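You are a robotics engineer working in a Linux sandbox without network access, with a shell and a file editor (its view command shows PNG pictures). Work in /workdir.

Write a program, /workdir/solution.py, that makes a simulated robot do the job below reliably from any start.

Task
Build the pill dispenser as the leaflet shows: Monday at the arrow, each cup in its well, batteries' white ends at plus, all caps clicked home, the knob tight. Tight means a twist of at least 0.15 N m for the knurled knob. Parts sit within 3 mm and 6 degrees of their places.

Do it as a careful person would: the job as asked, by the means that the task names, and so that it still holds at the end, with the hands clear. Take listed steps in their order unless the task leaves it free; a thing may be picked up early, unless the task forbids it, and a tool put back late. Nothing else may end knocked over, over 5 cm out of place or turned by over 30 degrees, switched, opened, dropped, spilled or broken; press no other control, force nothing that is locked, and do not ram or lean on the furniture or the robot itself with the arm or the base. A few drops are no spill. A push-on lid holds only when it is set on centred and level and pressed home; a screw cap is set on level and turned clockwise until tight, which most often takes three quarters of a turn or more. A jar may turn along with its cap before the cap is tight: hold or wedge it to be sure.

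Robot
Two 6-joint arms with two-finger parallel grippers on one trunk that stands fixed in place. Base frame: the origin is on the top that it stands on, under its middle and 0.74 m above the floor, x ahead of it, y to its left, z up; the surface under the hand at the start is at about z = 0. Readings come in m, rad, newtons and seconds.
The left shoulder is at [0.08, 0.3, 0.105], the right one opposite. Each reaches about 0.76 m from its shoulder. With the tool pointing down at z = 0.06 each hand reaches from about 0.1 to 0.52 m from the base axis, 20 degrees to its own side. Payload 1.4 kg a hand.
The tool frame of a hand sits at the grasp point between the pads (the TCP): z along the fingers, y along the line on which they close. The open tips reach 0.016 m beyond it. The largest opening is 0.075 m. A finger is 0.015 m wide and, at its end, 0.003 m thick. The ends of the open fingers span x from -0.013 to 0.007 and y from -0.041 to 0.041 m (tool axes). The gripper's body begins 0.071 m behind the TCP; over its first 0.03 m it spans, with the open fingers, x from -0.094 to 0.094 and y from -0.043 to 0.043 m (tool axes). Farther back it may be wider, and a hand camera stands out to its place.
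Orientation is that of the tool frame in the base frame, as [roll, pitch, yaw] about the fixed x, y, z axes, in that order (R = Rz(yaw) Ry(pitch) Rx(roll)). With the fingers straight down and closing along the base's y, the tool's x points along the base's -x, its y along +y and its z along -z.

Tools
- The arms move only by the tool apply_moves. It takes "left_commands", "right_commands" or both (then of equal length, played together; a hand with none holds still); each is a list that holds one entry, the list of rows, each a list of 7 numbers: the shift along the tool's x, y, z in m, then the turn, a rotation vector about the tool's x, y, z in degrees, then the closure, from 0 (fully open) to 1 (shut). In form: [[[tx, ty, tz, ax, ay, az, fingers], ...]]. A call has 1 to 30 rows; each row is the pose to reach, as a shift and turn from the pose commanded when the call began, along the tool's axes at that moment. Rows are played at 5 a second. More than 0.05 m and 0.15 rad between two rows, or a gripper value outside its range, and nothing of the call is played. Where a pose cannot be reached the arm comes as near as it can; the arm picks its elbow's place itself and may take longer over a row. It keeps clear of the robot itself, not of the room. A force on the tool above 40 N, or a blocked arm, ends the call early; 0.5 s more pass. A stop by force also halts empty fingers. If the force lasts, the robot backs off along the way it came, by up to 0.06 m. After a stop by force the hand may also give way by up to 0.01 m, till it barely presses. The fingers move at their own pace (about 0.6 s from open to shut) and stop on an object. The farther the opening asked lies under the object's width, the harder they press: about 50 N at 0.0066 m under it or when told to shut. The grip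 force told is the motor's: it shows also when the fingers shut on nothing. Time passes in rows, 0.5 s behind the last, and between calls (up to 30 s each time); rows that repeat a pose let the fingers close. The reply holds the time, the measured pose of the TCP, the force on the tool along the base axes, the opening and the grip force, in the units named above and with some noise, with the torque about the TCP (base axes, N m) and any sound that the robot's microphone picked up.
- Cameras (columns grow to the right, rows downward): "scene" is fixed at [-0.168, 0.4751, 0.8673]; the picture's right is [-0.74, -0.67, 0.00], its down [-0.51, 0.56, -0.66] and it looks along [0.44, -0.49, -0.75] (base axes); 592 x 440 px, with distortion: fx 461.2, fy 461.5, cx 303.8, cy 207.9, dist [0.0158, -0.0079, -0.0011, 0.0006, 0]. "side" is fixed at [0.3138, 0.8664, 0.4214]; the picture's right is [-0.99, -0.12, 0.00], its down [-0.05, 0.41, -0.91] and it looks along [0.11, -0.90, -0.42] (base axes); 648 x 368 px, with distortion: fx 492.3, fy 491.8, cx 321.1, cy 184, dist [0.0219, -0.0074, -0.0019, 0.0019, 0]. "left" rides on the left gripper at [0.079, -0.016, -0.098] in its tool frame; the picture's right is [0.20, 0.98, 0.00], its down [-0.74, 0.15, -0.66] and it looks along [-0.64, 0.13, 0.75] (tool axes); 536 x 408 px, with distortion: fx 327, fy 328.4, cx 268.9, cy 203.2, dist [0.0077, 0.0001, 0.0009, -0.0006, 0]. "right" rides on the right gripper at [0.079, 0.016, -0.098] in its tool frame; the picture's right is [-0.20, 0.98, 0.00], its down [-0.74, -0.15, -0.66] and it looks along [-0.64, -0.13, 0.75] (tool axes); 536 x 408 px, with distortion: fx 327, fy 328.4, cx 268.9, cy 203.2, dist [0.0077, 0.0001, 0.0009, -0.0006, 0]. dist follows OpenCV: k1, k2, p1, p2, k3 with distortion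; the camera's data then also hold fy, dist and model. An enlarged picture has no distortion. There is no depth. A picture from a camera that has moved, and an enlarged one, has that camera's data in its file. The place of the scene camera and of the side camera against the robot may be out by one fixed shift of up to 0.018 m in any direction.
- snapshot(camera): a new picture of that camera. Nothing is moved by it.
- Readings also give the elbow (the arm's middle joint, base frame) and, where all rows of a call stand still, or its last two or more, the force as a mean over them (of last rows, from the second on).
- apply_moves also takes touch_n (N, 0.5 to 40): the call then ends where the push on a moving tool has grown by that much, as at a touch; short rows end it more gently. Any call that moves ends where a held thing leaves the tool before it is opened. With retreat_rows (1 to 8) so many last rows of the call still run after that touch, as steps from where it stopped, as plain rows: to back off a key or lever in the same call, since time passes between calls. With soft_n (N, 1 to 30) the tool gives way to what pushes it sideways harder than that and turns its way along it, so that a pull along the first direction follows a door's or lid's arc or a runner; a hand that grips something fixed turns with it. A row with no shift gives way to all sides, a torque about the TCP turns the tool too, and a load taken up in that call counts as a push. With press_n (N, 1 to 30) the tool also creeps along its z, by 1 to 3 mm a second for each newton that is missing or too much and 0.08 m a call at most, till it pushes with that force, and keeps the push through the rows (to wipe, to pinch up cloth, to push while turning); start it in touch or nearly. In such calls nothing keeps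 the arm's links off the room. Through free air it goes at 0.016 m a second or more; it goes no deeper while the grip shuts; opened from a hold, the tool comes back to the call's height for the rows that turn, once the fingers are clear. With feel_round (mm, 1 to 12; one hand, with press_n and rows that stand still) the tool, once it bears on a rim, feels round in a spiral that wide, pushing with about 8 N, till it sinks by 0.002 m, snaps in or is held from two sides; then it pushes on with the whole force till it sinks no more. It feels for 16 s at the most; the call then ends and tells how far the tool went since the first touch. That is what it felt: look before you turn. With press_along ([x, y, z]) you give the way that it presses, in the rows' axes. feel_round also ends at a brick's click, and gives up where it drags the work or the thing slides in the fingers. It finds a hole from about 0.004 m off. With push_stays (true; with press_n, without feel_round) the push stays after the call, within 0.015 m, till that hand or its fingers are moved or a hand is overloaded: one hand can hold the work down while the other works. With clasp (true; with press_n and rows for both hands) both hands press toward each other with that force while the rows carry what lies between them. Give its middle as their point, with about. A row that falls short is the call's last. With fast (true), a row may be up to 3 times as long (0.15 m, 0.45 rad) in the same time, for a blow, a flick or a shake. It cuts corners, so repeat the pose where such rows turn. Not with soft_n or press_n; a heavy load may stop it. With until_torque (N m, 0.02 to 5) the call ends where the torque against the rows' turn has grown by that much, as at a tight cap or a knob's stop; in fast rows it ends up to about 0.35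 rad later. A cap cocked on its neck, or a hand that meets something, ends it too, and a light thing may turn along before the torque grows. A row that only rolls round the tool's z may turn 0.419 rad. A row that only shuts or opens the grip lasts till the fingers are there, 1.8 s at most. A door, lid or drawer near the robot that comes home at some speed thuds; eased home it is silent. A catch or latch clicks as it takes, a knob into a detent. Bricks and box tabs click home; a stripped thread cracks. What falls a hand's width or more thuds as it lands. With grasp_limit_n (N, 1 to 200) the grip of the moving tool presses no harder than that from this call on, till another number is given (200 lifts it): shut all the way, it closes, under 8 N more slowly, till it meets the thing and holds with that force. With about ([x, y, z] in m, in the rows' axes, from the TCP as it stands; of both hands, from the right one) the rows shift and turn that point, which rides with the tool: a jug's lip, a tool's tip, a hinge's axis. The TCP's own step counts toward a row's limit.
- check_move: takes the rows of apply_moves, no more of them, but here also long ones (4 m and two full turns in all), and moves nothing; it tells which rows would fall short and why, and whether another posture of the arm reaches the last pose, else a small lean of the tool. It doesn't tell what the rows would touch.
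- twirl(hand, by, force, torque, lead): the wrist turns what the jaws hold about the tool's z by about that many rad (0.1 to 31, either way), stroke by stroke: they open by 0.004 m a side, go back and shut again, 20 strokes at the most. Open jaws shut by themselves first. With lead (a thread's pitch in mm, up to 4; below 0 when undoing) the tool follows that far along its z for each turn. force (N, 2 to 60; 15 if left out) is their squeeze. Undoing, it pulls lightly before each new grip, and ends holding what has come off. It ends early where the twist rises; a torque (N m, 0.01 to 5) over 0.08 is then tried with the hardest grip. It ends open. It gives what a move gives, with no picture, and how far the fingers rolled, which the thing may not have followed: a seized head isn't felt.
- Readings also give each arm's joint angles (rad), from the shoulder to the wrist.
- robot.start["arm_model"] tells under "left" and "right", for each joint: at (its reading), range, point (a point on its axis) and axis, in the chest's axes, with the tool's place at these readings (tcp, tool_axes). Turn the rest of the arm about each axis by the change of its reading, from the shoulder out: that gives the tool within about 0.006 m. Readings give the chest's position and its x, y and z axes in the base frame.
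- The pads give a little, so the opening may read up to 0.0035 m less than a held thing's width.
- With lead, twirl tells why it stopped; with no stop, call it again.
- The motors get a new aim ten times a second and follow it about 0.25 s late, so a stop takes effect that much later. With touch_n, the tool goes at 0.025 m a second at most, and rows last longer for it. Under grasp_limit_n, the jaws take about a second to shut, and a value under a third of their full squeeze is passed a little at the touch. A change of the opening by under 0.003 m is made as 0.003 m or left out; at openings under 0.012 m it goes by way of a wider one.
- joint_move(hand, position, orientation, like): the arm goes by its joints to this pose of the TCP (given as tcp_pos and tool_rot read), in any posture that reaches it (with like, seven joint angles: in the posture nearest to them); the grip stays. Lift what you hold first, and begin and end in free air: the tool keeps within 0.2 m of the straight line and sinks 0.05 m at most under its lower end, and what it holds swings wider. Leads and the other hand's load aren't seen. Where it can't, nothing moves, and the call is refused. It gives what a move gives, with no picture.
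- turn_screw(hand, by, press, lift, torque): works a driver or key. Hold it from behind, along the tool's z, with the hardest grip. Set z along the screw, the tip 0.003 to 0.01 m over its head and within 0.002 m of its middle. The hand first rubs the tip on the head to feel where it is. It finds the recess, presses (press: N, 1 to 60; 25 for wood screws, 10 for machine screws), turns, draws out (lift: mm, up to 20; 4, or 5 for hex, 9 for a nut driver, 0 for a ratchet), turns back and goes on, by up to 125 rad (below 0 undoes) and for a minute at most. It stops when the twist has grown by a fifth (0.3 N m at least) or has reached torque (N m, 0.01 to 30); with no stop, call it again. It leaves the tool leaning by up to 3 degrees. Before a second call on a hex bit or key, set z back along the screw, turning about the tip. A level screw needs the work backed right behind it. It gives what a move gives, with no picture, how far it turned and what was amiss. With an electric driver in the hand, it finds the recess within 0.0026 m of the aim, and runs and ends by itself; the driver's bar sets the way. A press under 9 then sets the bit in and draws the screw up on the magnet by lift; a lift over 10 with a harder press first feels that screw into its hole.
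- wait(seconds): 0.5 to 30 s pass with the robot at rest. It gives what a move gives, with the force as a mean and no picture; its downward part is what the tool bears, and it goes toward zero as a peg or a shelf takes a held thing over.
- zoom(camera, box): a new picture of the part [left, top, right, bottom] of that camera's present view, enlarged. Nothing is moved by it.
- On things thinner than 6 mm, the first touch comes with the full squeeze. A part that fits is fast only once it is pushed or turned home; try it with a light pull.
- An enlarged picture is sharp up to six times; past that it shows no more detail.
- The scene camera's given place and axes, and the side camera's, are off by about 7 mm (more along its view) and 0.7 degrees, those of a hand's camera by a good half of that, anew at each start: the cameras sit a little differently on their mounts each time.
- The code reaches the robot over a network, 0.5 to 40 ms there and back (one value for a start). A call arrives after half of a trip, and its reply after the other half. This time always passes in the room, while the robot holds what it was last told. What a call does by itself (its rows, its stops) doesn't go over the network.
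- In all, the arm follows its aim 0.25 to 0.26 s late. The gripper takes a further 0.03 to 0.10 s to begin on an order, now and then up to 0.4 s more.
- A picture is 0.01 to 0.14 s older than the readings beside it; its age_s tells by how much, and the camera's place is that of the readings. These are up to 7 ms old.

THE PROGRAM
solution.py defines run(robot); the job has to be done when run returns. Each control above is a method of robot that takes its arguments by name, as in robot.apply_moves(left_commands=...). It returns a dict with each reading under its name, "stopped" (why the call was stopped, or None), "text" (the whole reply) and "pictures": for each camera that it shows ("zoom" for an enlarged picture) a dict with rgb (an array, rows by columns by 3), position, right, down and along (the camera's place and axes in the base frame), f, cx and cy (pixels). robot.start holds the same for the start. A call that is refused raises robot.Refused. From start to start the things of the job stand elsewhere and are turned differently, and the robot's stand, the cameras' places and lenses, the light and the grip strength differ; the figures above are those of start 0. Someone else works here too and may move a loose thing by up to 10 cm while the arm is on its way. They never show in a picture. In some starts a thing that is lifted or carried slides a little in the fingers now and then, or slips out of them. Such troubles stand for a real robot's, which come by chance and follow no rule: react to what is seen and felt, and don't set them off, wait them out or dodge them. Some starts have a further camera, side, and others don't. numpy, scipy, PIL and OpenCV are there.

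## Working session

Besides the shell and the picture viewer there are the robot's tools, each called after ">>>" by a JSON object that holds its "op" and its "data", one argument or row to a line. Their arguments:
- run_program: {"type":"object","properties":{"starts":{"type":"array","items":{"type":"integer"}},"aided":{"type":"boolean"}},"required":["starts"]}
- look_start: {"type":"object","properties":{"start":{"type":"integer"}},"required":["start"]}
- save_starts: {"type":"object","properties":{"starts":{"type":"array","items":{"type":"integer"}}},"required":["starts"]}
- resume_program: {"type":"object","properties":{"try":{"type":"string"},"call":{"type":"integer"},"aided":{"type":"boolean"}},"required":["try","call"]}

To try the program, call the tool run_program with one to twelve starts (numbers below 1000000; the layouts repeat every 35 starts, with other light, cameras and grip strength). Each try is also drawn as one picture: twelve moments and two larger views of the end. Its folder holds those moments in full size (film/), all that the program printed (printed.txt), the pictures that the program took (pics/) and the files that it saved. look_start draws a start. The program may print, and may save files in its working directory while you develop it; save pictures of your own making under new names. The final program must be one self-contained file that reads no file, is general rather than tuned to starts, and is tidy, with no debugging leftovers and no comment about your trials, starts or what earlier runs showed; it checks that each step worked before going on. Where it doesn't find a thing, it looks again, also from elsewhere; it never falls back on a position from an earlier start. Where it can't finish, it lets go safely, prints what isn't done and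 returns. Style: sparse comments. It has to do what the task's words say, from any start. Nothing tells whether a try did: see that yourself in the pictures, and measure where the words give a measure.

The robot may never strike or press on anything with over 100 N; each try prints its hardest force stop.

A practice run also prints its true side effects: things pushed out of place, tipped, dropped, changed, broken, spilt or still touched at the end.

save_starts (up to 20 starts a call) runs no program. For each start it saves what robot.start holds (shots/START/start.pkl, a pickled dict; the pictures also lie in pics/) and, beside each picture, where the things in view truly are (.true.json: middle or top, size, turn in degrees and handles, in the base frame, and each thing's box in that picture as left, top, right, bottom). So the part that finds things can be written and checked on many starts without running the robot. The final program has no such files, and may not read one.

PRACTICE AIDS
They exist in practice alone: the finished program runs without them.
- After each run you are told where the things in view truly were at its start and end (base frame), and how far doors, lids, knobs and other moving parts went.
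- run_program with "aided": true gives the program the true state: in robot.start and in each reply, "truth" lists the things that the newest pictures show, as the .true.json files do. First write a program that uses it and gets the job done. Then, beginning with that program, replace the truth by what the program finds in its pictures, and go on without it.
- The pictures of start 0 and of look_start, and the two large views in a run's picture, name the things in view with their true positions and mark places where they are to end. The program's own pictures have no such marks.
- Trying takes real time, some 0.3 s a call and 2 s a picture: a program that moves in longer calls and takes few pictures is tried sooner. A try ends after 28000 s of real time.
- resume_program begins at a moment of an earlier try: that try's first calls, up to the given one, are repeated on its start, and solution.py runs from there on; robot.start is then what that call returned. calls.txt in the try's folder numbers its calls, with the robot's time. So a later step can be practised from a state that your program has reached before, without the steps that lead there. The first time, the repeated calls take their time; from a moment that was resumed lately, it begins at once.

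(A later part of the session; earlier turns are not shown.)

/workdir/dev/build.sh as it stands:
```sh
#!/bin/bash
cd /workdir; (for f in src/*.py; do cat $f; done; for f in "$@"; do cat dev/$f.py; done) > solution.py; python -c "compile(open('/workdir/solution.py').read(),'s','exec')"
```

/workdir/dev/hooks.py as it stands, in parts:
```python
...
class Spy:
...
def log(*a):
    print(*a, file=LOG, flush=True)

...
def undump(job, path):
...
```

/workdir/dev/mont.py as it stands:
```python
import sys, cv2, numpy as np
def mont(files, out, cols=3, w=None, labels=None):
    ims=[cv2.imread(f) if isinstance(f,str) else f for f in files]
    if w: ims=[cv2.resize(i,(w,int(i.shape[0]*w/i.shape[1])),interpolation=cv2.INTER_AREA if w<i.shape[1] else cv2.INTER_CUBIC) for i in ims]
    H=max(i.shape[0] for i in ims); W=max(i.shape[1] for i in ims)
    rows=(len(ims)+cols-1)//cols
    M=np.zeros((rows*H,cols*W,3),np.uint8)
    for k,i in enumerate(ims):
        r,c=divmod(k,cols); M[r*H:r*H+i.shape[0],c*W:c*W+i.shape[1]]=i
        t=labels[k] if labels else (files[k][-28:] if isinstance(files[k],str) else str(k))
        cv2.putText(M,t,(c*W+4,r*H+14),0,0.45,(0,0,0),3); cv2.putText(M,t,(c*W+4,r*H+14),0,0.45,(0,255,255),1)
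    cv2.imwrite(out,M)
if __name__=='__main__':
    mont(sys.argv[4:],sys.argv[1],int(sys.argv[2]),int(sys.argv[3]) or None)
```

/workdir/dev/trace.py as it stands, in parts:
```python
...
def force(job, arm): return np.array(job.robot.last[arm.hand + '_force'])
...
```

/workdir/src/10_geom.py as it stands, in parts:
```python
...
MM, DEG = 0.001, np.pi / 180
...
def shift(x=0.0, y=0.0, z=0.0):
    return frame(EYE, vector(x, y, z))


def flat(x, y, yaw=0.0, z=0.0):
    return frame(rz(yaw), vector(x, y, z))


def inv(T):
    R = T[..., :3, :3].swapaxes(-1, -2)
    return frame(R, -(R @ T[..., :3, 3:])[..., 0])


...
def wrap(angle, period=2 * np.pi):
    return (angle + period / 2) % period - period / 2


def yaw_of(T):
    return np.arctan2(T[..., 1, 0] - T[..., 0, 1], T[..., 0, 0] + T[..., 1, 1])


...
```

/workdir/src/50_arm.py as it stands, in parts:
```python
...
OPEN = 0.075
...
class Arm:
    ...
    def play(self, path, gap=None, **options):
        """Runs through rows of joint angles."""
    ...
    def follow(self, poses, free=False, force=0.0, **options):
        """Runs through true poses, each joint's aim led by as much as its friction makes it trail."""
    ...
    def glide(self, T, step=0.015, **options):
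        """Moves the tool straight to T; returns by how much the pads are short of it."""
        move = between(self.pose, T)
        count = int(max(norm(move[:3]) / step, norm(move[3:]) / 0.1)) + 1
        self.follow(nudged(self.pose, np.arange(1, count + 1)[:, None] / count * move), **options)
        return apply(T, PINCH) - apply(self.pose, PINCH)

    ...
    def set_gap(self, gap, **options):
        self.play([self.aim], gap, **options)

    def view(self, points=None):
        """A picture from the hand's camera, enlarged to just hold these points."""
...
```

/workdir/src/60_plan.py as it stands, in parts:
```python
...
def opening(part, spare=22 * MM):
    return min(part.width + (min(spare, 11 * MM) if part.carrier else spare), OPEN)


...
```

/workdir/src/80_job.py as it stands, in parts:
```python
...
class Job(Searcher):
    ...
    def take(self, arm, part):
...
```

```bash
cd /workdir; cat runs/020_start12/log.txt | cut -c1-260
```

```text
## washer right tilt 44 final True call 157 t 268 real 602 cpu 2
  159 refit washer stand 0.61 n 129 [  1.5   3.2  -5.5 |  0.0  0.1  -0.2]
  164 lower True to 9.0 [  0.8   0.5  10.4 |  0.1 -0.1  -0.1] [ 0.  -0.5  2.1]
  165 refit washer stand 0.49 n 432 [ -2.1   0.2   1.7 |  0.2  0.3   2.0]
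  167 lower True to 1.5 [ -0.0   0.7   2.3 |  0.2 -0.4   0.0] [-0.1  0.7  1.4]
  170 refit washer 0.58 n 78 [  1.8   1.0   0.3 | -0.2  0.1  -0.0]
  took: gap 23.6 grip vs plan [ -1.5  -1.1   1.3 |  0.2  0.1   0.1]
  174 grip 0.48 n 55 [  0.0   0.0   0.0 |  0.0  0.5  -0.0] gap 23.6
  174 refit base 0.43 n 959 [ -1.9   0.9  -1.3 | -0.0  0.2  -0.3]
    seen rel [ -0.1  -2.1  38.5 | -0.3  0.1   0.6] TRUE [ -4.0  -4.0  39.0 |  0.0  0.0 -16.0]
  178 lower True to 17.5 [ -0.4  -0.0  18.3 |  0.1  0.0  -0.1] [2.4 2.1 1.1]
  180 grip 0.54 n 73 [ -0.0   0.1  -0.0 |  0.0  0.2  -0.0] gap 23.6
  180 refit base 0.37 n 1098 [ -0.2   0.6   0.9 | -0.4 -0.1  -0.2]
    seen rel [  0.2  -0.9  17.3 |  0.3  0.6   0.3] TRUE [ -3.0  -2.0  18.0 |  0.0  0.0 -16.0]
  187 lower False to -2.5 [  1.3   1.6  12.7 |  0.4 -0.4   0.0] [1.4 1.5 3.2]
  189 lower True to 17.5 [  0.5   1.9  18.1 |  0.2 -0.3  -0.0] [3.  2.7 2.5]
  191 grip 0.61 n 73 [ -0.0   0.1   0.0 |  0.0 -0.3  -0.0] gap 23.6
  191 refit base 0.37 n 1064 [  0.0  -0.9   0.0 | -0.4 -0.1   0.0]
    seen rel [  0.4   2.0  18.3 |  0.7 -0.3   0.1] TRUE [ -3.0   1.0  19.0 |  0.0  0.0 -17.0]
  197 lower False to -2.5 [  1.8   1.5  12.7 |  0.6 -0.5  -0.1] [-0.1  1.1  2.8]
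  199 lower True to 17.5 [  1.2  -0.6  17.5 | -0.0 -0.2  -0.1] [2.  2.1 1.4]
  201 grip 0.54 n 74 [ -0.0  -0.0  -0.0 |  0.0 -0.1  -0.0] gap 23.6
  201 refit base 0.37 n 1097 [  1.5  -1.5   0.1 | -0.4 -0.1  -0.1]
    seen rel [ -0.2   0.1  17.6 |  0.0 -0.2   0.1] TRUE [ -4.0  -1.0  18.0 |  0.0  0.0 -17.0]
  207 lower False to -2.5 [  0.9   1.6  12.5 |  0.5 -0.4   0.1] [0.4 1.3 3.1]
  210 lower True to 17.5 [  0.5  -1.0  17.5 | -0.2 -0.0  -0.1] [2.3 3.  1.9]
  212 grip 0.54 n 75 [  0.0   0.0   0.0 |  0.0 -0.1  -0.0] gap 23.6
  212 refit base 0.37 n 1076 [  0.7  -1.6  -0.8 | -0.4  0.1   0.0]
    seen rel [ -0.5  -0.4  17.9 | -0.0 -0.3  -0.1] TRUE [ -4.0  -2.0  18.0 |  0.0  0.0 -17.0]
  216 lower False to -2.5 [  0.5   1.0  13.5 |  0.4 -0.3   0.1] [2.1 2.9 2.5]
  219 lower True to 17.5 [ -0.6  -0.4  17.1 | -0.0  0.1   0.1] [1.6 2.9 0.9]
  221 grip 0.63 n 75 [ -0.0   0.0   0.0 |  0.0  0.0  -0.0] gap 23.6
  221 refit base 0.36 n 1102 [ -0.1   0.2   0.8 | -0.3 -0.0  -0.1]
    seen rel [  0.0  -1.2  16.1 | -0.2  0.3   0.2] TRUE [ -4.0  -2.0  17.0 |  0.0  0.0 -16.0]
  227 lower False to -2.5 [  1.2   2.3   8.6 |  0.5 -0.6  -0.3] [1.6 1.1 1.7]
!! Trouble("the washer doesn't go in") build>attempt>fit_in>insert
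## washer right tilt 44 final True call 231 t 321 real 833 cpu 6
  234 grip 0.58 n 52 [ -0.2   0.1  -0.1 |  0.0  0.2  -0.0] gap 23.6
  234 refit base 0.44 n 949 [ -0.7   0.5  -1.2 |  0.1  0.2   0.2]
    seen rel [  0.6  -1.1  39.5 | -0.5 -0.2  -0.4] TRUE [ -3.0  -3.0  39.0 |  0.0  0.0 -17.0]
  238 lower True to 17.5 [  0.1   0.1  17.6 |  0.0 -0.0  -0.1] [0.9 1.1 2.2]
  240 grip 0.59 n 74 [ -0.0   0.0  -0.0 |  0.1 -0.1  -0.1] gap 23.6
  240 refit base 0.37 n 1079 [  0.0  -0.5   0.3 | -0.4  0.0  -0.3]
    seen rel [  0.2  -0.2  17.0 |  0.5  0.1   0.2] TRUE [ -3.0  -2.0  17.0 |  0.0  0.0 -17.0]
  247 lower False to -2.5 [  0.4   2.6  11.7 |  0.6 -0.5   0.1] [1.1 0.6 3. ]
  250 lower True to 17.5 [  1.8  -1.4  17.9 | -0.1 -0.2  -0.4] [-2.1 -0.8  1.2]
  252 grip 0.53 n 73 [  0.0  -0.0   0.0 |  0.0 -0.2  -0.0] gap 23.6
  252 refit base 0.37 n 1079 [ -0.2  -0.6   0.1 | -0.4  0.1   0.1]
    seen rel [  2.5  -1.3  17.8 |  0.2 -0.3  -0.5] TRUE [ -1.0  -3.0  18.0 |  0.0  0.0 -17.0]
  260 lower False to -2.5 [  2.4   1.2   4.1 |  0.6 -0.5  -0.2] [-4.  -3.4 -0.6]
  265 refit washer 0.31 n 63 [ -1.0   0.5  -0.1 |  0.0  0.0   0.0]
  done TRUE [  0.0   0.0  -0.0 |  0.0  0.0 -17.0]
== state 13 call 265 t 343
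## knob left tilt 20 final True call 265 t 343 real 934 cpu 8
  268 refit knob 0.67 n 119 [  3.7   2.7  -0.4 |  0.0  0.0   0.0]
  273 lower True to 18.5 [  0.5   0.2  18.9 |  0.0 -0.2  -0.0] [3.9 1.2 1.5]
  274 refit knob 0.27 n 301 [  0.0   0.0  -0.0 | -0.0  0.1  -0.0]
!! Lost('the knob is not where it was') build>attempt>fit_in>g>take>sight_part
## knob left tilt 20 final True call 279 t 361 real 975 cpu 9
  281 refit knob 0.64 n 123 [  0.5  -0.7   1.0 | -0.0  0.0  -0.0]
  286 lower True to 18.5 [  1.1  -0.1  17.5 | -0.1 -0.0  -0.1] [ 4.1  3.4 -0.9]
  287 refit knob 0.52 n 302 [ -0.1   0.1   0.0 | -0.0  0.1  -0.0]
  290 lower True to 1.5 [  0.5   1.4   2.3 |  0.2 -0.4   0.0] [-1.5 -0.5  1. ]
!! Trouble('missed the knob') build>attempt>fit_in>g>take
## knob left tilt 20 final True call 296 t 377 real 1009 cpu 9
  298 refit knob 0.66 n 122 [ -0.3   0.6   1.2 | -0.0  0.0   0.0]
  302 lower True to 18.5 [  0.9   0.1  18.2 |  0.1 -0.1  -0.3] [ 3.5  2.1 -0.1]
  303 refit knob 0.53 n 298 [  0.3   1.1  -1.0 | -0.1  0.1   0.0]
  306 lower True to 1.5 [ -0.7   0.2   2.7 | -0.1  0.0  -0.0] [-2.5 -1.7 -0.4]
  311 refit knob 0.66 n 119 [  0.5   0.5  -0.4 | -0.1  0.1  -0.0]
  took: gap 33.0 grip vs plan [ -0.4  -0.1  -1.1 | -0.0  0.2  -0.2]
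  315 grip 0.63 n 76 [  0.1   0.0   0.0 |  0.0  0.2   0.0] gap 33.0
  315 refit base 0.41 n 1388 [ -1.2   1.1  -0.5 |  0.2  0.4   0.7]
    seen rel [ -0.4   3.3  21.9 | -0.1  0.2  -0.4] 
  317 lower True to 15.5 [  0.1   1.3  15.4 |  0.3 -0.1   0.2] [-1.9  1.6 -0.1]
  319 grip 0.69 n 84 [  0.1  -0.1  -0.1 |  0.0  0.2  -0.0] gap 33.0
  319 refit base 0.42 n 1302 [ -1.0  -0.2  -0.2 |  0.3  0.6   0.0]
    seen rel [ -2.3   0.8  15.5 |  0.1  0.2   0.1] 
  324 lower True to 5.5 [ -0.2   0.9   6.4 |  0.2  0.0   0.3] [ 1.1 -0.7  2.5]
== state knob call 324 t 398
range -63.02535746439056 63.02535746439056
stroke 0 total -64 h 6.3 [  0.1   2.0   6.3 | -0.1  0.7 -62.8] [-1.5 -0.7  2.9] [0.07, -0.25, 0.08] False
   truth [('dispenser base', [0.36, 0.12, 0.05], -90.0), ('dispenser cover', [0.394, 0.12, 0.057], -90.0), ('cover washer', [0.4, 0.12, 0.087], -107.0)]
stroke 1 total -192 h 2.5 [ -0.0   3.4   1.7 |  0.5  0.7 -63.1] [-6.6  2.8  0.2] [-0.05, -0.39, 0.04] False
   truth [('dispenser base', [0.36, 0.12, 0.05], -90.0), ('dispenser cover', [0.394, 0.12, 0.057], -90.0), ('cover washer', [0.4, 0.12, 0.087], -107.0)]
stroke 2 total -318 h 3.8 [  0.2   3.3   3.1 |  0.2  0.7 -63.0] [-1.9 -1.1  1.4] [0.08, -0.32, 0.09] False
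   truth [('dispenser base', [0.36, 0.12, 0.05], -90.0), ('dispenser cover', [0.394, 0.12, 0.057], -90.0), ('cover washer', [0.4, 0.12, 0.087], -107.0)]
stroke 3 total -442 h 3.9 [  0.1   3.4   3.1 |  0.4  0.6 -62.8] [-5.2  1.8 -0.3] [0.02, -0.17, 0.08] False
   truth [('dispenser base', [0.36, 0.12, 0.05], -90.0), ('dispenser cover', [0.394, 0.12, 0.057], -90.0), ('cover washer', [0.4, 0.12, 0.087], -107.0)]
stroke 4 total -569 h 2.9 [  0.2   2.6   2.3 |  0.3  0.7 -62.6] [-3.3  1.9 -0.1] [-0.04, -0.18, 0.08] False
   truth [('dispenser base', [0.36, 0.12, 0.05], -90.0), ('dispenser cover', [0.394, 0.12, 0.057], -90.0), ('cover washer', [0.4, 0.12, 0.087], -107.0)]
stroke 5 total -696 h 3.4 [  0.3   3.2   2.7 |  0.4  1.0 -62.6] [-6.   2.8  1. ] [-0.03, -0.23, 0.06] False
   truth [('dispenser base', [0.36, 0.12, 0.05], -90.0), ('dispenser cover', [0.394, 0.12, 0.057], -90.0), ('cover washer', [0.4, 0.12, 0.087], -107.0)]
stroke 6 total -823 h 3.0 [  0.1   2.6   2.5 |  0.5  0.9 -62.8] [-2.9  0.5  2.3] [0.0, -0.12, 0.02] False
   truth [('dispenser base', [0.36, 0.12, 0.05], -90.0), ('dispenser cover', [0.394, 0.12, 0.057], -90.0), ('cover washer', [0.4, 0.12, 0.087], -107.0)]
stroke 7 total -949 h 4.5 [  0.1   1.8   3.5 |  0.4  0.8 -63.3] [-9.4  2.8  0. ] [0.01, -0.29, -0.01] False
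   truth [('dispenser base', [0.36, 0.12, 0.05], -90.0), ('dispenser cover', [0.394, 0.12, 0.057], -90.0), ('cover washer', [0.4, 0.12, 0.087], -107.0)]
stroke 8 total -1075 h 3.3 [  0.2   3.1   2.6 |  0.6  0.7 -62.6] [-4.   1.7  1. ] [0.02, -0.06, 0.05] False
   truth [('dispenser base', [0.36, 0.12, 0.05], -90.0), ('dispenser cover', [0.394, 0.12, 0.057], -90.0), ('cover washer', [0.4, 0.12, 0.087], -107.0)]
stroke 9 total -1201 h 2.8 [  0.1   2.8   1.9 |  0.2  0.6 -62.5] [ 1.4 -0.9  2.5] [0.05, -0.12, 0.06] False
   truth [('dispenser base', [0.36, 0.12, 0.05], -90.0), ('dispenser cover', [0.394, 0.12, 0.057], -90.0), ('cover washer', [0.4, 0.12, 0.087], -107.0)]
stroke 10 total -1327 h 3.2 [  0.4   3.0   2.5 |  0.2  0.7 -62.6] [-2.   0.4  2.4] [0.01, -0.31, 0.11] False
   truth [('dispenser base', [0.36, 0.12, 0.05], -90.0), ('dispenser cover', [0.394, 0.12, 0.057], -90.0), ('cover washer', [0.4, 0.12, 0.087], -107.0)]
stroke 11 total -1452 h 3.5 [  0.4   1.4   2.8 |  0.2  0.7 -62.7] [-5.1  2.3  0.6] [0.02, -0.2, 0.06] False
   truth [('dispenser base', [0.36, 0.12, 0.05], -90.0), ('dispenser cover', [0.394, 0.12, 0.057], -90.0), ('cover washer', [0.4, 0.12, 0.087], -107.0)]
stroke 12 total -1578 h 2.8 [  0.6   2.8   2.3 |  0.6  0.8 -62.9] [-6.1  1.   0.3] [0.04, -0.41, 0.02] False
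   truth [('dispenser base', [0.36, 0.12, 0.05], -90.0), ('dispenser cover', [0.394, 0.12, 0.057], -90.0), ('cover washer', [0.4, 0.12, 0.087], -107.0)]
stroke 13 total -1703 h 2.9 [  0.5   2.2   2.4 |  0.4  0.5 -63.0] [-2.6  0.9  1.1] [-0.01, -0.37, 0.01] False
   truth [('dispenser base', [0.36, 0.12, 0.05], -90.0), ('dispenser cover', [0.394, 0.12, 0.057], -90.0), ('cover washer', [0.4, 0.12, 0.087], -107.0)]
  427 refit knob 0.54 n 131 [  0.5   1.9   1.8 | -0.0 -0.0   0.0]
  done 
== state 14 call 427 t 626
## window lid left tilt 12 final True call 427 t 626 real 1739 cpu 12
  429 refit window lid 0.85 n 152 [  1.5   0.0  -0.4 |  0.2 -0.2   0.7]
  434 lower True to 16.0 [  0.2  -0.3  16.9 |  0.0  0.0  -0.2] [-0.2 -1.1  1.5]
  435 refit window lid 0.65 n 362 [ -0.0   0.4   1.1 | -0.1  0.2   0.1]
  438 lower True to 1.5 [ -0.5   0.2   1.6 | -0.1 -0.1  -0.3] [ 1.7 -0.4  1.6]
  441 refit window lid 0.72 n 180 [  0.8   1.0   0.3 | -0.0 -0.1  -0.4]
  took: gap 13.3 grip vs plan [  1.2   0.0  -0.2 | -0.0  0.0   0.5]
  445 grip 0.47 n 109 [  0.4   0.0   0.2 | -0.0 -0.1   0.0] gap 13.3
  445 refit cover 0.56 n 555 [  1.4   2.2  -0.2 | -0.1  0.3   0.2]
    seen rel [  6.4   1.0  44.1 | -0.1 -0.0  -0.7] TRUE [ -4.7  -1.0  44.7 | -0.0 -0.0 -91.0]
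  449 lower True to 10.0 [ -0.5  -0.3  10.2 |  0.0  0.0  -0.0] [ 0.7 -1.7  1. ]
  451 grip 0.54 n 127 [ -0.3  -0.0  -0.1 | -0.0  0.1  -0.1] gap 13.3
  451 refit cover 0.55 n 419 [ -0.4  -0.2  -0.5 | -0.1  0.2  -0.1]
    seen rel [ -0.1   0.2  10.6 | -0.1 -0.3   0.2] TRUE [  1.3   0.0  10.7 |  0.0  0.0 -90.0]
  457 lower True to -2.5 [ -0.3   0.4   0.2 | -0.0  0.1   0.1] [-1.3 -1.3  3.5]
   [458 apply_moves] heard: snap
  push 12 [ -0.8  -1.0  -0.7 | -0.2  0.1  -0.1]
  464 refit window lid 0.83 n 150 [  1.4  -0.0  -1.4 | -0.0  0.4   0.1]
  done TRUE [  0.3   0.0  -0.3 |  0.0  0.0 -90.0]
== state 15 call 464 t 660
```

View /workdir/runs/020_start12/film.png

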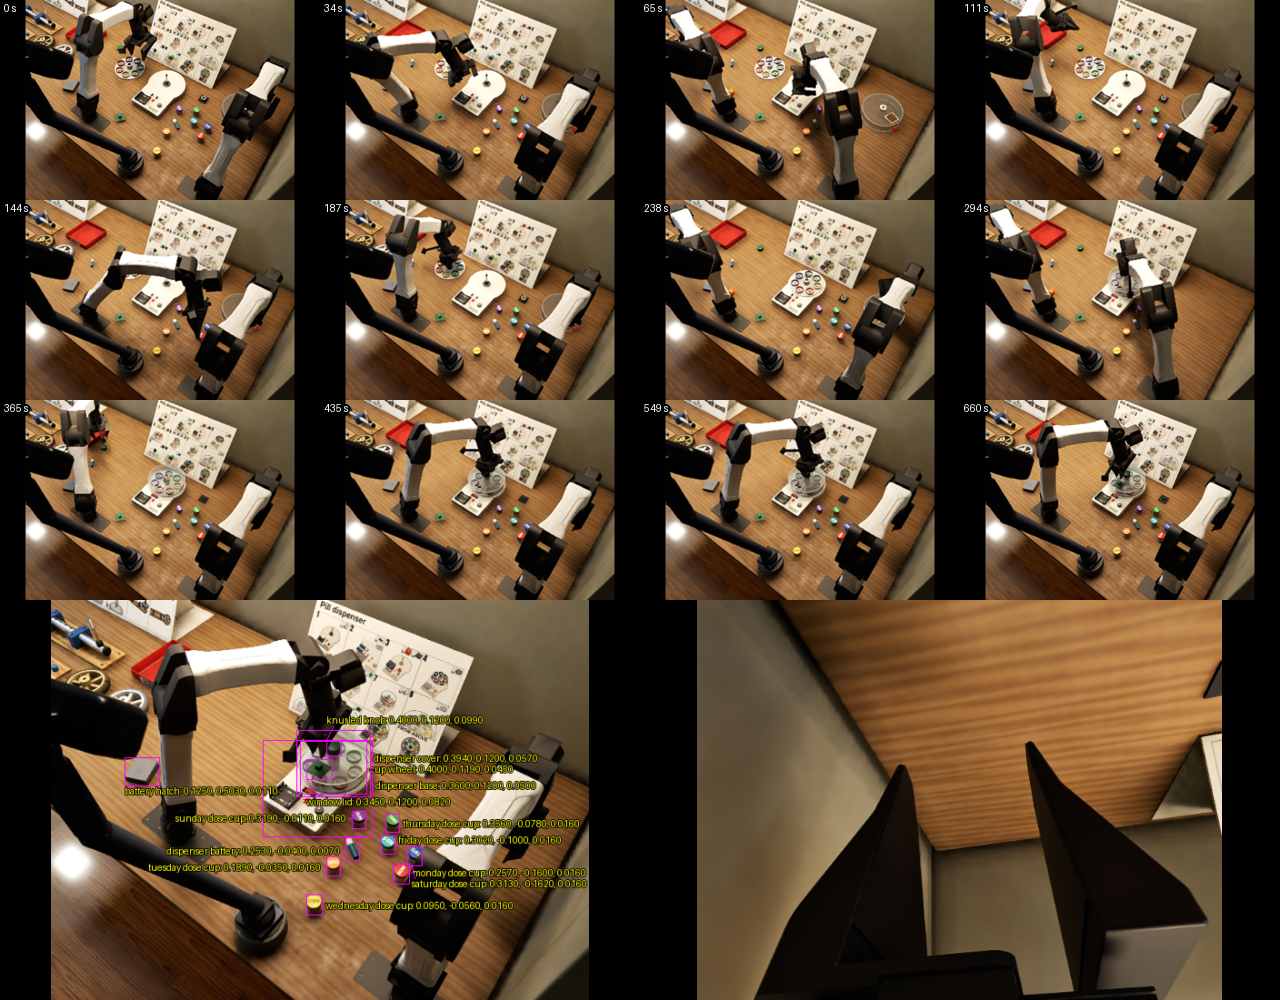

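```bash
cd /workdir/runs/020_start12; python ../../dev/mont.py ../../v/a.jpg 3 520 fit_159a* fit_165a* fit_170a* fit_180a_base* fit_180b_base* fit_180a_held* fit_274a* fit_274b* fit_319a_base*; python ../../dev/mont.py ../../v/b.jpg 5 310 tw_0.jpg tw_1.jpg tw_2.jpg tw_4.jpg tw_6.jpg tw_8.jpg tw_10.jpg tw_11.jpg tw_12.jpg tw_13.jpg
```

```text
(no output)
```

View /workdir/v/a.jpg

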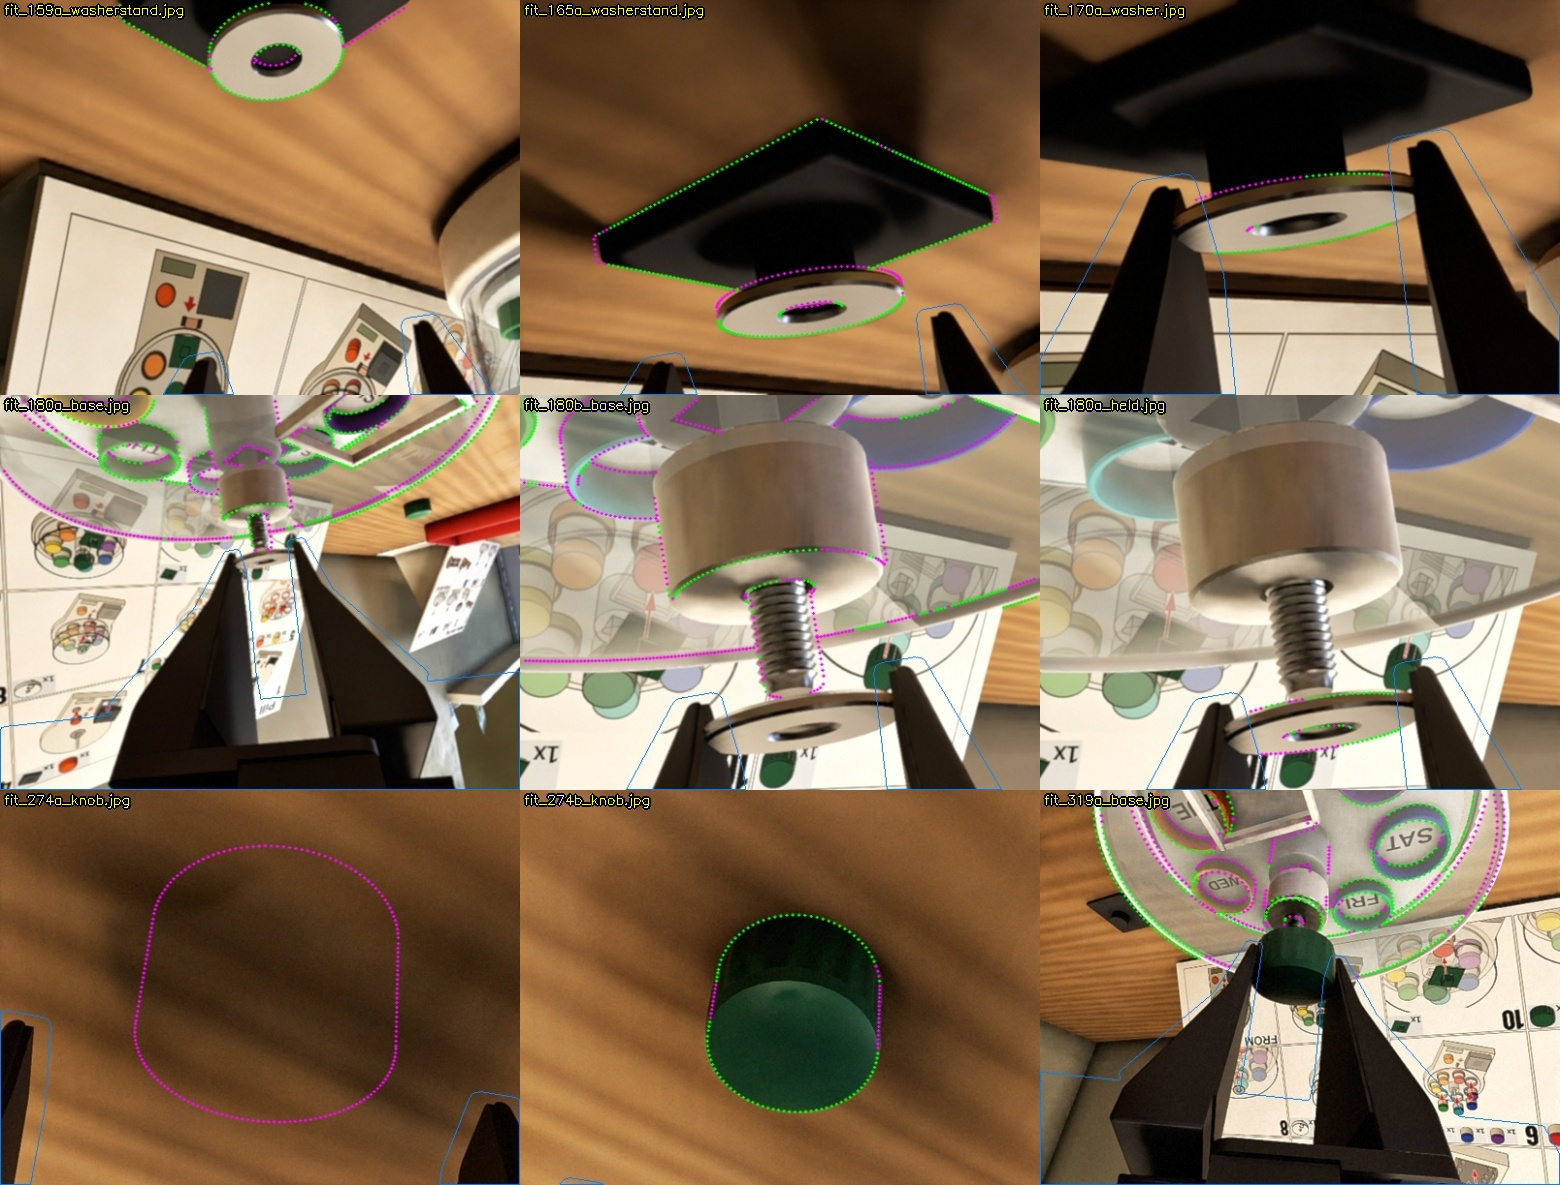

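View /workdir/v/b.jpg

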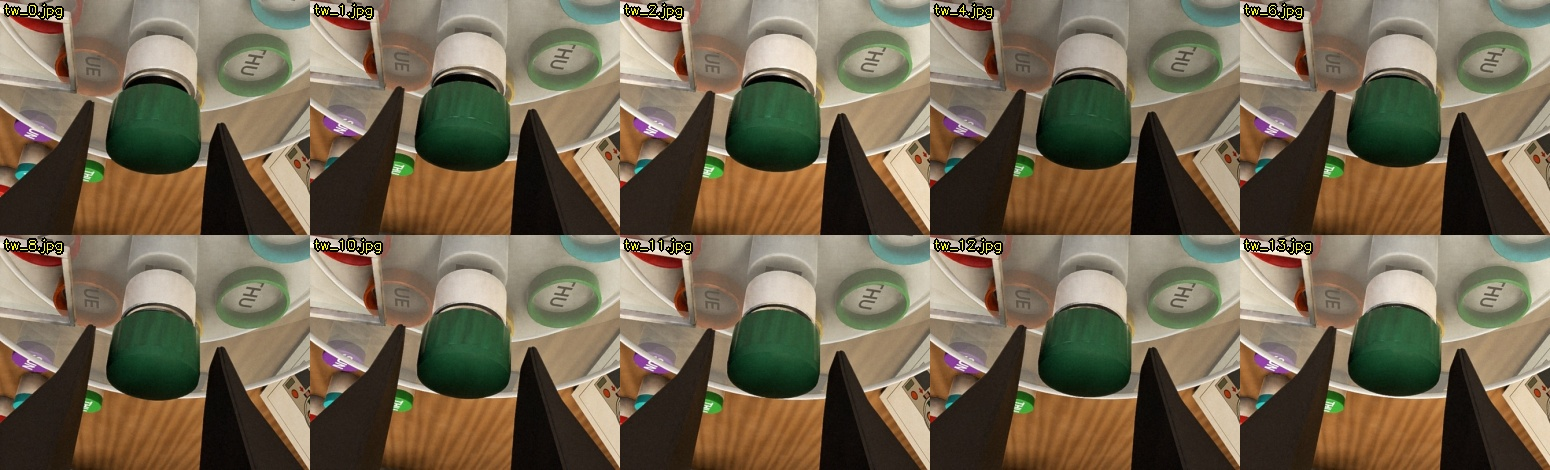

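```bash
cd /workdir; sed -n 415,428p runs/020_start12/calls.txt; cat > dev/x11.py <<'E'

def run(robot):
    robot = Spy(robot); job = Job(robot)
    undump(job, '/workdir/runs/020_start12/state_knob.pkl'); [a.take(robot.start) for a in job.arms]
    arm = job.arms[0]; arm.command = arm.reading; part = job.knob; arm.load = None; arm.closure = 1 - arm.gap / OPEN
    seat = job.base.pose @ part.seat @ shift(z=-0.0007); seat = seat @ flat(0, 0, yaw_of(inv(seat) @ arm.pose @ arm.grip) + 63 * DEG)
    around = lambda T, turns: seat @ flat(0, 0, turns) @ inv(seat) @ T
    middle = seat @ shift(z=0.002) @ inv(arm.grip)
    try:
      for k in range(4):
        arm.follow(around(middle, np.linspace(-63, 63, 21) * DEG), free=True); arm.glide(around(middle, 63 * DEG), free=True)
        arm.play([arm.q], 0, grasp_limit_n=25); log('gap', arm.gap)
        last = 63
        for turn in range(57, -64, -6):
            arm.follow(around(middle, np.array([last - 3, turn]) * DEG), force=3); last = turn
            lagged = wrap(yaw_of(inv(around(middle, turn * DEG)) @ arm.pose)) / DEG
            log(k, turn, 'lag %.1f' % lagged, (arm.aim - arm.q) / DEG, force(job, arm), robot.last['left_torque'])
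            if lagged > 4: break
        arm.play([arm.q]); arm.set_gap(opening(part, 12 * MM))
        v = arm.view(); cv2.imwrite('tw_%d.jpg' % k, v.rgb[:, :, ::-1])
        log('   truth', [(t['name'], t['centre'], t['yaw']) for t in robot.truth if any(w in t['name'] for w in ('knob', 'base', 'washer'))])
        if lagged > 4 or abs([t['yaw'] for t in robot.truth if 'base' in t['name']][0] + 90) > 3: break
    except Exception: log(traceback.format_exc())
E
dev/build.sh hooks trace x11
```

```text
415 605.4 s apply_moves
416 606.1 s apply_moves
417 607.6 s apply_moves
418 615.0 s apply_moves
419 615.7 s apply_moves
420 616.6 s apply_moves
421 616.6 s zoom
422 621.4 s apply_moves
423 622.1 s apply_moves
424 623.4 s apply_moves
425 624.1 s apply_moves
426 624.8 s apply_moves
427 626.3 s apply_moves
428 626.3 s zoom
```

>>> {"op": "resume_program", "data": {
  "try": "020_start12",
  "call": 421,
  "aided": true
}}

```text
start 12: the program ran to its end; ended at 727 s after 110 calls; force stops 0; side effects: none; picture: runs/021_start12/film.png
truly, at the start (base frame, m): dispenser base middle [0.36, 0.12, 0.05], turned -90.0 degrees; monday dose cup middle [0.257, -0.16, 0.016], turned 179.0 degrees; tuesday dose cup middle [0.189, -0.035, 0.016], turned 132.0 degrees; wednesday dose cup middle [0.095, -0.056, 0.016], turned 127.0 degrees; thursday dose cup middle [0.356, -0.078, 0.016], turned -105.0 degrees; friday dose cup middle [0.302, -0.1, 0.016], turned -92.0 degrees; saturday dose cup middle [0.313, -0.162, 0.016], turned -101.0 degrees; sunday dose cup middle [0.319, -0.011, 0.016], turned -120.0 degrees; cup wheel middle [0.393, 0.354, 0.015], turned -173.0 degrees; dispenser cover middle [0.467, -0.248, 0.029], turned -21.0 degrees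; cover washer middle [0.444, -0.064, 0.013], turned -88.0 degrees; dispenser battery middle [0.253, -0.04, 0.007], turned 56.0 degrees; dispenser battery middle [0.298, 0.535, 0.007], turned 42.0 degrees; battery hatch middle [0.125, 0.503, 0.011], turned 22.0 degrees; alarm lens middle [0.156, 0.392, 0.012], turned 89.0 degrees; window lid middle [0.134, 0.184, 0.012], turned 52.0 degrees
truly, at the end (base frame, m): dispenser base middle [0.361, 0.12, 0.05], turned -90.0 degrees; monday dose cup middle [0.257, -0.16, 0.016], turned 179.0 degrees; tuesday dose cup middle [0.189, -0.035, 0.016], turned 132.0 degrees; wednesday dose cup middle [0.095, -0.056, 0.016], turned 127.0 degrees; thursday dose cup middle [0.356, -0.078, 0.016], turned -105.0 degrees; friday dose cup middle [0.302, -0.1, 0.016], turned -92.0 degrees; saturday dose cup middle [0.313, -0.162, 0.016], turned -101.0 degrees; sunday dose cup middle [0.319, -0.011, 0.016], turned -120.0 degrees; cup wheel middle [0.401, 0.119, 0.045], turned -90.0 degrees; dispenser cover middle [0.394, 0.12, 0.057], turned -90.0 degrees; dispenser battery middle [0.253, -0.04, 0.007], turned 56.0 degrees; dispenser battery middle [0.298, 0.535, 0.007], turned 42.0 degrees; battery hatch middle [0.125, 0.503, 0.011], turned 22.0 degrees; alarm lens middle [0.156, 0.392, 0.012], turned 89.0 degrees; window lid middle [0.134, 0.184, 0.012], turned 52.0 degrees; knurled knob middle [0.401, 0.119, 0.098], turned -148.0 degrees
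```

```bash
cd /workdir; cat runs/021_start12/log.txt | cut -c1-200; cat runs/021_start12/printed.txt | tail -5
```

```text
gap 0.0326
0 57 lag -0.3 [ 0.13 -0.43  0.96 -0.2  -0.81 -0.33] [-1.4  0.8 -0.1] [0.22, 0.05, 0.11]
0 51 lag -0.2 [ 0.17 -0.26  0.76  0.09 -0.63 -0.14] [ 5.8 -5.   3.2] [0.2, 0.12, 0.12]
0 45 lag -0.7 [ 0.04 -0.63  1.32 -0.52 -0.76 -0.8 ] [ 1.5 -1.1  1.6] [-0.09, -0.1, 0.06]
0 39 lag -0.3 [ 0.16 -0.52  1.12 -0.21 -0.58 -0.26] [ 3.1 -2.3  3.4] [-0.01, -0.01, 0.08]
0 33 lag -0.6 [ 0.14 -0.5   1.1  -0.18 -0.6  -0.56] [ 2.5 -2.8  3.8] [0.03, -0.12, 0.06]
0 27 lag -0.6 [-0.06 -0.48  1.07 -0.15 -0.9  -0.75] [ 3.2 -1.5  3. ] [-0.09, 0.02, 0.08]
0 21 lag -0.3 [ 0.05 -0.38  0.89  0.1  -0.76 -0.34] [ 0.6 -0.3  1.6] [-0.03, 0.03, 0.1]
0 15 lag -0.5 [ 0.01 -0.38  0.9   0.09 -0.75 -0.54] [ 1.5 -0.8  2.2] [-0.03, 0.02, 0.11]
0 9 lag -0.4 [ 0.01 -0.31  0.81  0.2  -0.79 -0.5 ] [ 3.8 -2.8  3.8] [-0.1, 0.09, 0.11]
0 3 lag -0.3 [ 0.09  0.31  0.9   0.02 -0.64 -0.27] [ 0.4 -1.   2.8] [-0.03, -0.15, 0.05]
0 -3 lag -0.3 [ 0.1   0.8   0.6   0.16 -0.56 -0.28] [-2.1  0.3  2.1] [-0.04, -0.11, 0.09]
0 -9 lag -0.4 [ 0.05  0.94  0.43  0.32 -0.58 -0.42] [-4.1  2.3  1.2] [-0.13, 0.02, 0.07]
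0 -15 lag -0.7 [-0.06  0.94  0.45  0.32 -0.78 -0.85] [-3.8  2.1  0.3] [-0.12, -0.03, 0.12]
0 -21 lag -0.6 [-0.03  0.96  0.43  0.33 -0.72 -0.78] [-5.2  1.8  0.5] [-0.09, -0.12, 0.07]
0 -27 lag -0.8 [-0.01  0.98  0.4   0.36 -0.69 -0.95] [-3.6  2.   0.2] [-0.06, -0.11, 0.05]
0 -33 lag -0.7 [-0.02  0.91  0.41  0.35 -0.68 -0.84] [-3.3  2.3  2.1] [-0.05, -0.11, 0.07]
0 -39 lag -0.7 [-0.08  1.02  0.23  0.49 -0.77 -0.91] [-3.4  2.   1.9] [-0.1, -0.1, 0.03]
0 -45 lag -0.3 [ 0.04  1.01  0.33  0.25 -0.57 -0.39] [-2.8  0.8  1.3] [0.05, 0.05, 0.1]
0 -51 lag -0.6 [-0.03  1.21 -0.01  0.61 -0.62 -0.94] [-4.4  0.6  0.4] [-0.03, -0.08, 0.06]
0 -57 lag -0.4 [ 0.09  1.17  0.05  0.45 -0.46 -0.61] [-4.4  2.1  1. ] [-0.01, -0.12, 0.04]
0 -63 lag -0.3 [-0.03  1.02  0.28  0.16 -0.68 -0.6 ] [-4.5  2.2  0.3] [-0.04, -0.22, 0.03]
   truth [('dispenser base', [0.361, 0.12, 0.05], -90.0), ('knurled knob', [0.401, 0.12, 0.099], -156.0)]
gap 0.033
1 57 lag -0.5 [ 0.14 -0.46  1.23 -0.54 -0.68 -0.61] [ 3.6 -2.1  3.1] [-0.12, -0.08, 0.02]
1 51 lag -0.2 [ 0.24 -0.11  0.75  0.06 -0.43 -0.1 ] [ 5.  -5.   4.9] [0.24, 0.08, 0.09]
1 45 lag -0.8 [ 0.14 -0.23  0.91 -0.15 -0.76 -0.79] [ 1.3 -1.4  1.4] [-0.08, -0.12, 0.12]
1 39 lag -0.7 [ 0.16 -0.17  0.75  0.07 -0.69 -0.67] [-0.6 -0.7  0.8] [-0.04, -0.03, 0.07]
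1 33 lag -0.6 [ 0.18 -0.11  0.66  0.22 -0.64 -0.54] [ 3.9 -2.3  3.6] [-0.02, 0.0, 0.08]
1 27 lag -0.6 [ 0.21 -0.14  0.76  0.15 -0.54 -0.56] [ 1.1 -1.2  2.5] [-0.02, -0.15, 0.12]
1 21 lag -0.6 [ 0.11 -0.09  0.68  0.25 -0.56 -0.66] [ 2.8 -0.9  3.6] [-0.19, 0.03, 0.08]
1 15 lag -0.9 [ 0.19  0.    0.57  0.37 -0.55 -0.87] [ 1.6 -1.3  0.7] [-0.06, 0.1, 0.12]
1 9 lag -0.5 [ 0.14 -0.22  0.84  0.12 -0.44 -0.55] [ 4.3 -1.9  3.2] [-0.03, 0.06, 0.09]
1 3 lag -0.5 [ 0.14  0.57  0.7   0.17 -0.48 -0.56] [ 0.  -1.   3.4] [-0.15, -0.15, 0.07]
1 -3 lag -0.7 [ 0.04  1.01  0.49  0.31 -0.63 -0.86] [-2.5  1.6  2.8] [-0.18, 0.04, 0.07]
1 -9 lag -0.7 [-0.    1.06  0.46  0.37 -0.55 -0.83] [-1.7  0.6  3.3] [-0.2, -0.05, 0.13]
1 -15 lag -0.8 [ 0.11  1.2   0.27  0.54 -0.42 -0.89] [-3.1  2.1  2.2] [-0.1, 0.01, 0.06]
1 -21 lag -0.7 [ 0.17  1.27  0.18  0.58 -0.33 -0.79] [-2.9  2.5  1.9] [-0.13, 0.09, 0.1]
1 -27 lag -0.6 [ 0.04  1.06  0.5   0.25 -0.53 -0.75] [-6.2  1.7  0. ] [-0.09, -0.15, 0.11]
1 -33 lag -0.5 [ 0.05  1.09  0.45  0.27 -0.46 -0.61] [-3.3  2.   1.8] [-0.08, 0.11, 0.1]
1 -39 lag -0.6 [ 0.18  1.29  0.11  0.56 -0.34 -0.73] [-2.2  0.2  2. ] [0.0, 0.22, 0.1]
1 -45 lag -0.8 [ 0.14  1.3   0.06  0.57 -0.45 -0.96] [-5.1  0.8  2.2] [0.05, 0.2, 0.12]
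1 -51 lag -0.4 [ 0.07  1.2   0.2   0.35 -0.45 -0.58] [-5.8  2.4  1.9] [-0.08, -0.15, 0.08]
1 -57 lag -0.6 [-0.05  1.25  0.11  0.45 -0.6  -0.94] [-3.4  2.6  0.7] [-0.05, -0.1, 0.07]
1 -63 lag -0.8 [ 0.05  1.45 -0.19  0.74 -0.53 -1.22] [-3.2  2.   0.8] [0.02, 0.26, 0.05]
   truth [('dispenser base', [0.361, 0.12, 0.05], -90.0), ('knurled knob', [0.401, 0.12, 0.098], 78.0)]
gap 0.0339
2 57 lag -0.4 [ 0.05 -0.44  0.95 -0.19 -0.97 -0.54] [ 3.3 -2.3  4. ] [0.16, 0.11, 0.01]
2 51 lag -0.1 [ 0.11 -0.43  0.93 -0.06 -0.87 -0.17] [ 4.3 -3.2  3.3] [0.19, 0.09, 0.05]
2 45 lag -0.5 [-0.   -0.6   1.25 -0.36 -1.03 -0.68] [ 2.9 -2.6  2.3] [-0.12, 0.01, 0.05]
2 39 lag -0.6 [-0.06 -0.55  1.17 -0.25 -1.04 -0.8 ] [ 1.   0.4 -0.2] [-0.11, 0.0, 0.13]
2 33 lag -0.4 [-0.03 -0.46  1.02 -0.05 -0.95 -0.52] [ 6.1 -4.   3.3] [0.14, 0.12, 0.12]
2 27 lag -0.3 [ 0.01 -0.58  1.15 -0.1  -0.94 -0.48] [ 4.2 -2.2  2.7] [0.05, -0.02, 0.04]
2 21 lag -0.4 [-0.01 -0.22  0.59  0.49 -0.93 -0.45] [ 3.4 -1.6  2.3] [-0.13, -0.06, 0.07]
2 15 lag -0.5 [ 0.01 -0.48  1.    0.11 -0.69 -0.57] [ 3.  -1.7  2.9] [-0.16, -0.05, 0.09]
2 9 lag -0.5 [ 0.15 -0.41  0.88  0.25 -0.61 -0.49] [ 1.5 -1.8  1.5] [-0.03, -0.06, 0.08]
2 3 lag -0.7 [ 0.14  0.38  0.79  0.26 -0.64 -0.68] [ 3.1 -1.3  4.2] [-0.06, -0.02, 0.11]
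2 -3 lag -0.6 [ 0.15  0.86  0.46  0.6  -0.45 -0.59] [-0.1  0.5  3. ] [-0.18, 0.05, 0.07]
2 -9 lag -0.9 [ 0.1   1.1   0.13  0.93 -0.53 -0.91] [-2.1  1.1  2.9] [-0.13, -0.03, 0.05]
2 -15 lag -0.5 [ 0.1   1.02  0.25  0.72 -0.39 -0.51] [-2.7  2.   1.8] [-0.13, 0.05, 0.07]
2 -21 lag -0.7 [-0.01  0.96  0.35  0.6  -0.53 -0.84] [-3.9  1.8  0.4] [-0.05, -0.21, 0.1]
2 -27 lag -0.7 [ 0.05  0.91  0.41  0.52 -0.39 -0.74] [-2.7  1.   2. ] [-0.14, 0.11, 0.07]
2 -33 lag -0.6 [-0.06  1.01  0.22  0.68 -0.44 -0.79] [-5.6  3.4 -0.3] [-0.2, 0.1, 0.15]
2 -39 lag -0.5 [ 0.12  0.99  0.29  0.58 -0.24 -0.6 ] [-3.   2.   0.4] [-0.04, 0.02, 0.05]
2 -45 lag -0.5 [ 0.16  0.86  0.49  0.3  -0.37 -0.55] [ 0.3 -0.2  3.9] [0.0, -0.13, 0.06]
2 -51 lag -0.4 [ 0.13  0.81  0.48  0.25 -0.31 -0.48] [-5.8  1.7  0.8] [-0.04, -0.26, 0.07]
2 -57 lag -0.7 [ 0.11  0.78  0.55  0.14 -0.42 -0.76] [-1.3  0.5  3.1] [0.06, 0.1, 0.02]
2 -63 lag -0.5 [ 0.01  0.9   0.36  0.3  -0.56 -0.78] [-6.   1.1  0.2] [-0.02, -0.24, 0.05]
   truth [('dispenser base', [0.361, 0.12, 0.05], -90.0), ('knurled knob', [0.401, 0.12, 0.098], -47.0)]
gap 0.0329
3 57 lag -0.6 [ 0.02 -0.43  1.24 -0.52 -0.81 -0.78] [-2.   0.   1.2] [-0.15, -0.2, 0.09]
3 51 lag -0.6 [ 0.08 -0.56  1.45 -0.69 -0.76 -0.8 ] [ 3.6 -2.3  3.4] [-0.1, -0.15, 0.06]
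3 45 lag -0.8 [ 0.06 -0.34  1.19 -0.4  -0.85 -0.9 ] [ 4.9 -3.3  4.5] [-0.08, -0.06, 0.12]
3 39 lag -0.5 [ 0.17 -0.44  1.32 -0.43 -0.62 -0.57] [ 1.7 -1.   3.3] [-0.12, -0.08, 0.14]
3 33 lag -0.5 [ 0.08 -0.53  1.42 -0.47 -0.7  -0.63] [ 2.7 -1.8  3.6] [-0.11, -0.09, 0.1]
3 27 lag -0.6 [-0.07 -0.38  1.21 -0.26 -0.88 -0.8 ] [ 4.4 -2.8  3.9] [-0.09, 0.04, -0.01]
3 21 lag -0.6 [-0.08 -0.33  1.12 -0.2  -0.88 -0.86] [ 3.  -0.9  2.4] [-0.18, -0.01, 0.12]
3 15 lag -0.5 [ 0.08 -0.35  1.15 -0.17 -0.68 -0.59] [ 0.9 -0.5  1.4] [-0.09, -0.05, 0.13]
3 9 lag -0.6 [ 0.1  -0.29  1.05 -0.06 -0.71 -0.68] [ 2.7 -1.   3.2] [-0.1, -0.03, 0.08]
3 3 lag -0.7 [ 0.18  0.36  1.1  -0.24 -0.57 -0.67] [-1.3 -0.2  3.5] [-0.11, -0.23, 0.11]
3 -3 lag -1.0 [ 0.02  0.76  0.91 -0.02 -0.71 -1.07] [-2.1  1.6  2.1] [-0.15, -0.03, 0.13]
3 -9 lag -1.2 [-0.07  0.89  0.73  0.19 -0.88 -1.36] [-2.7  1.7  1.1] [-0.19, -0.05, 0.08]
3 -15 lag -1.0 [ 0.06  1.08  0.48  0.41 -0.53 -1.07] [-4.5  1.6  1. ] [-0.17, -0.12, 0.12]
3 -21 lag -1.5 [ 0.14  1.19  0.23  0.69 -0.69 -1.58] [-4.1  2.   0.5] [-0.16, -0.08, 0.18]
3 -27 lag -1.7 [ 0.24  1.16  0.29  0.63 -0.51 -1.74] [-4.2  1.1  1.1] [-0.08, -0.16, 0.27]
3 -33 lag -2.3 [ 0.15  0.99  0.55  0.44 -0.73 -2.41] [-4.1  1.9 -0.2] [-0.11, -0.02, 0.35]
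3 -39 lag -2.1 [-0.1   1.1   0.34  0.85 -0.69 -2.54] [-6.8  2.   1. ] [0.03, -0.28, 0.43]
3 -45 lag -2.7 [ 0.05  0.88  0.72  0.45 -0.79 -3.  ] [-4.   0.9  1.1] [0.02, -0.07, 0.41]
3 -51 lag -2.6 [ 0.12  0.72  0.87  0.43 -0.23 -2.85] [-0.4 -0.1  3.6] [0.0, -0.15, 0.44]
3 -57 lag -2.7 [ 0.06  0.9   0.58  0.85 -0.01 -3.13] [-3.5 -0.5  1.4] [0.01, -0.16, 0.47]
3 -63 lag -2.7 [-0.01  0.84  0.67  0.6  -0.15 -3.22] [ 1.  -1.9  3.8] [0.05, 0.01, 0.56]
   truth [('dispenser base', [0.361, 0.12, 0.05], -90.0), ('knurled knob', [0.401, 0.119, 0.098], -148.0)]
```

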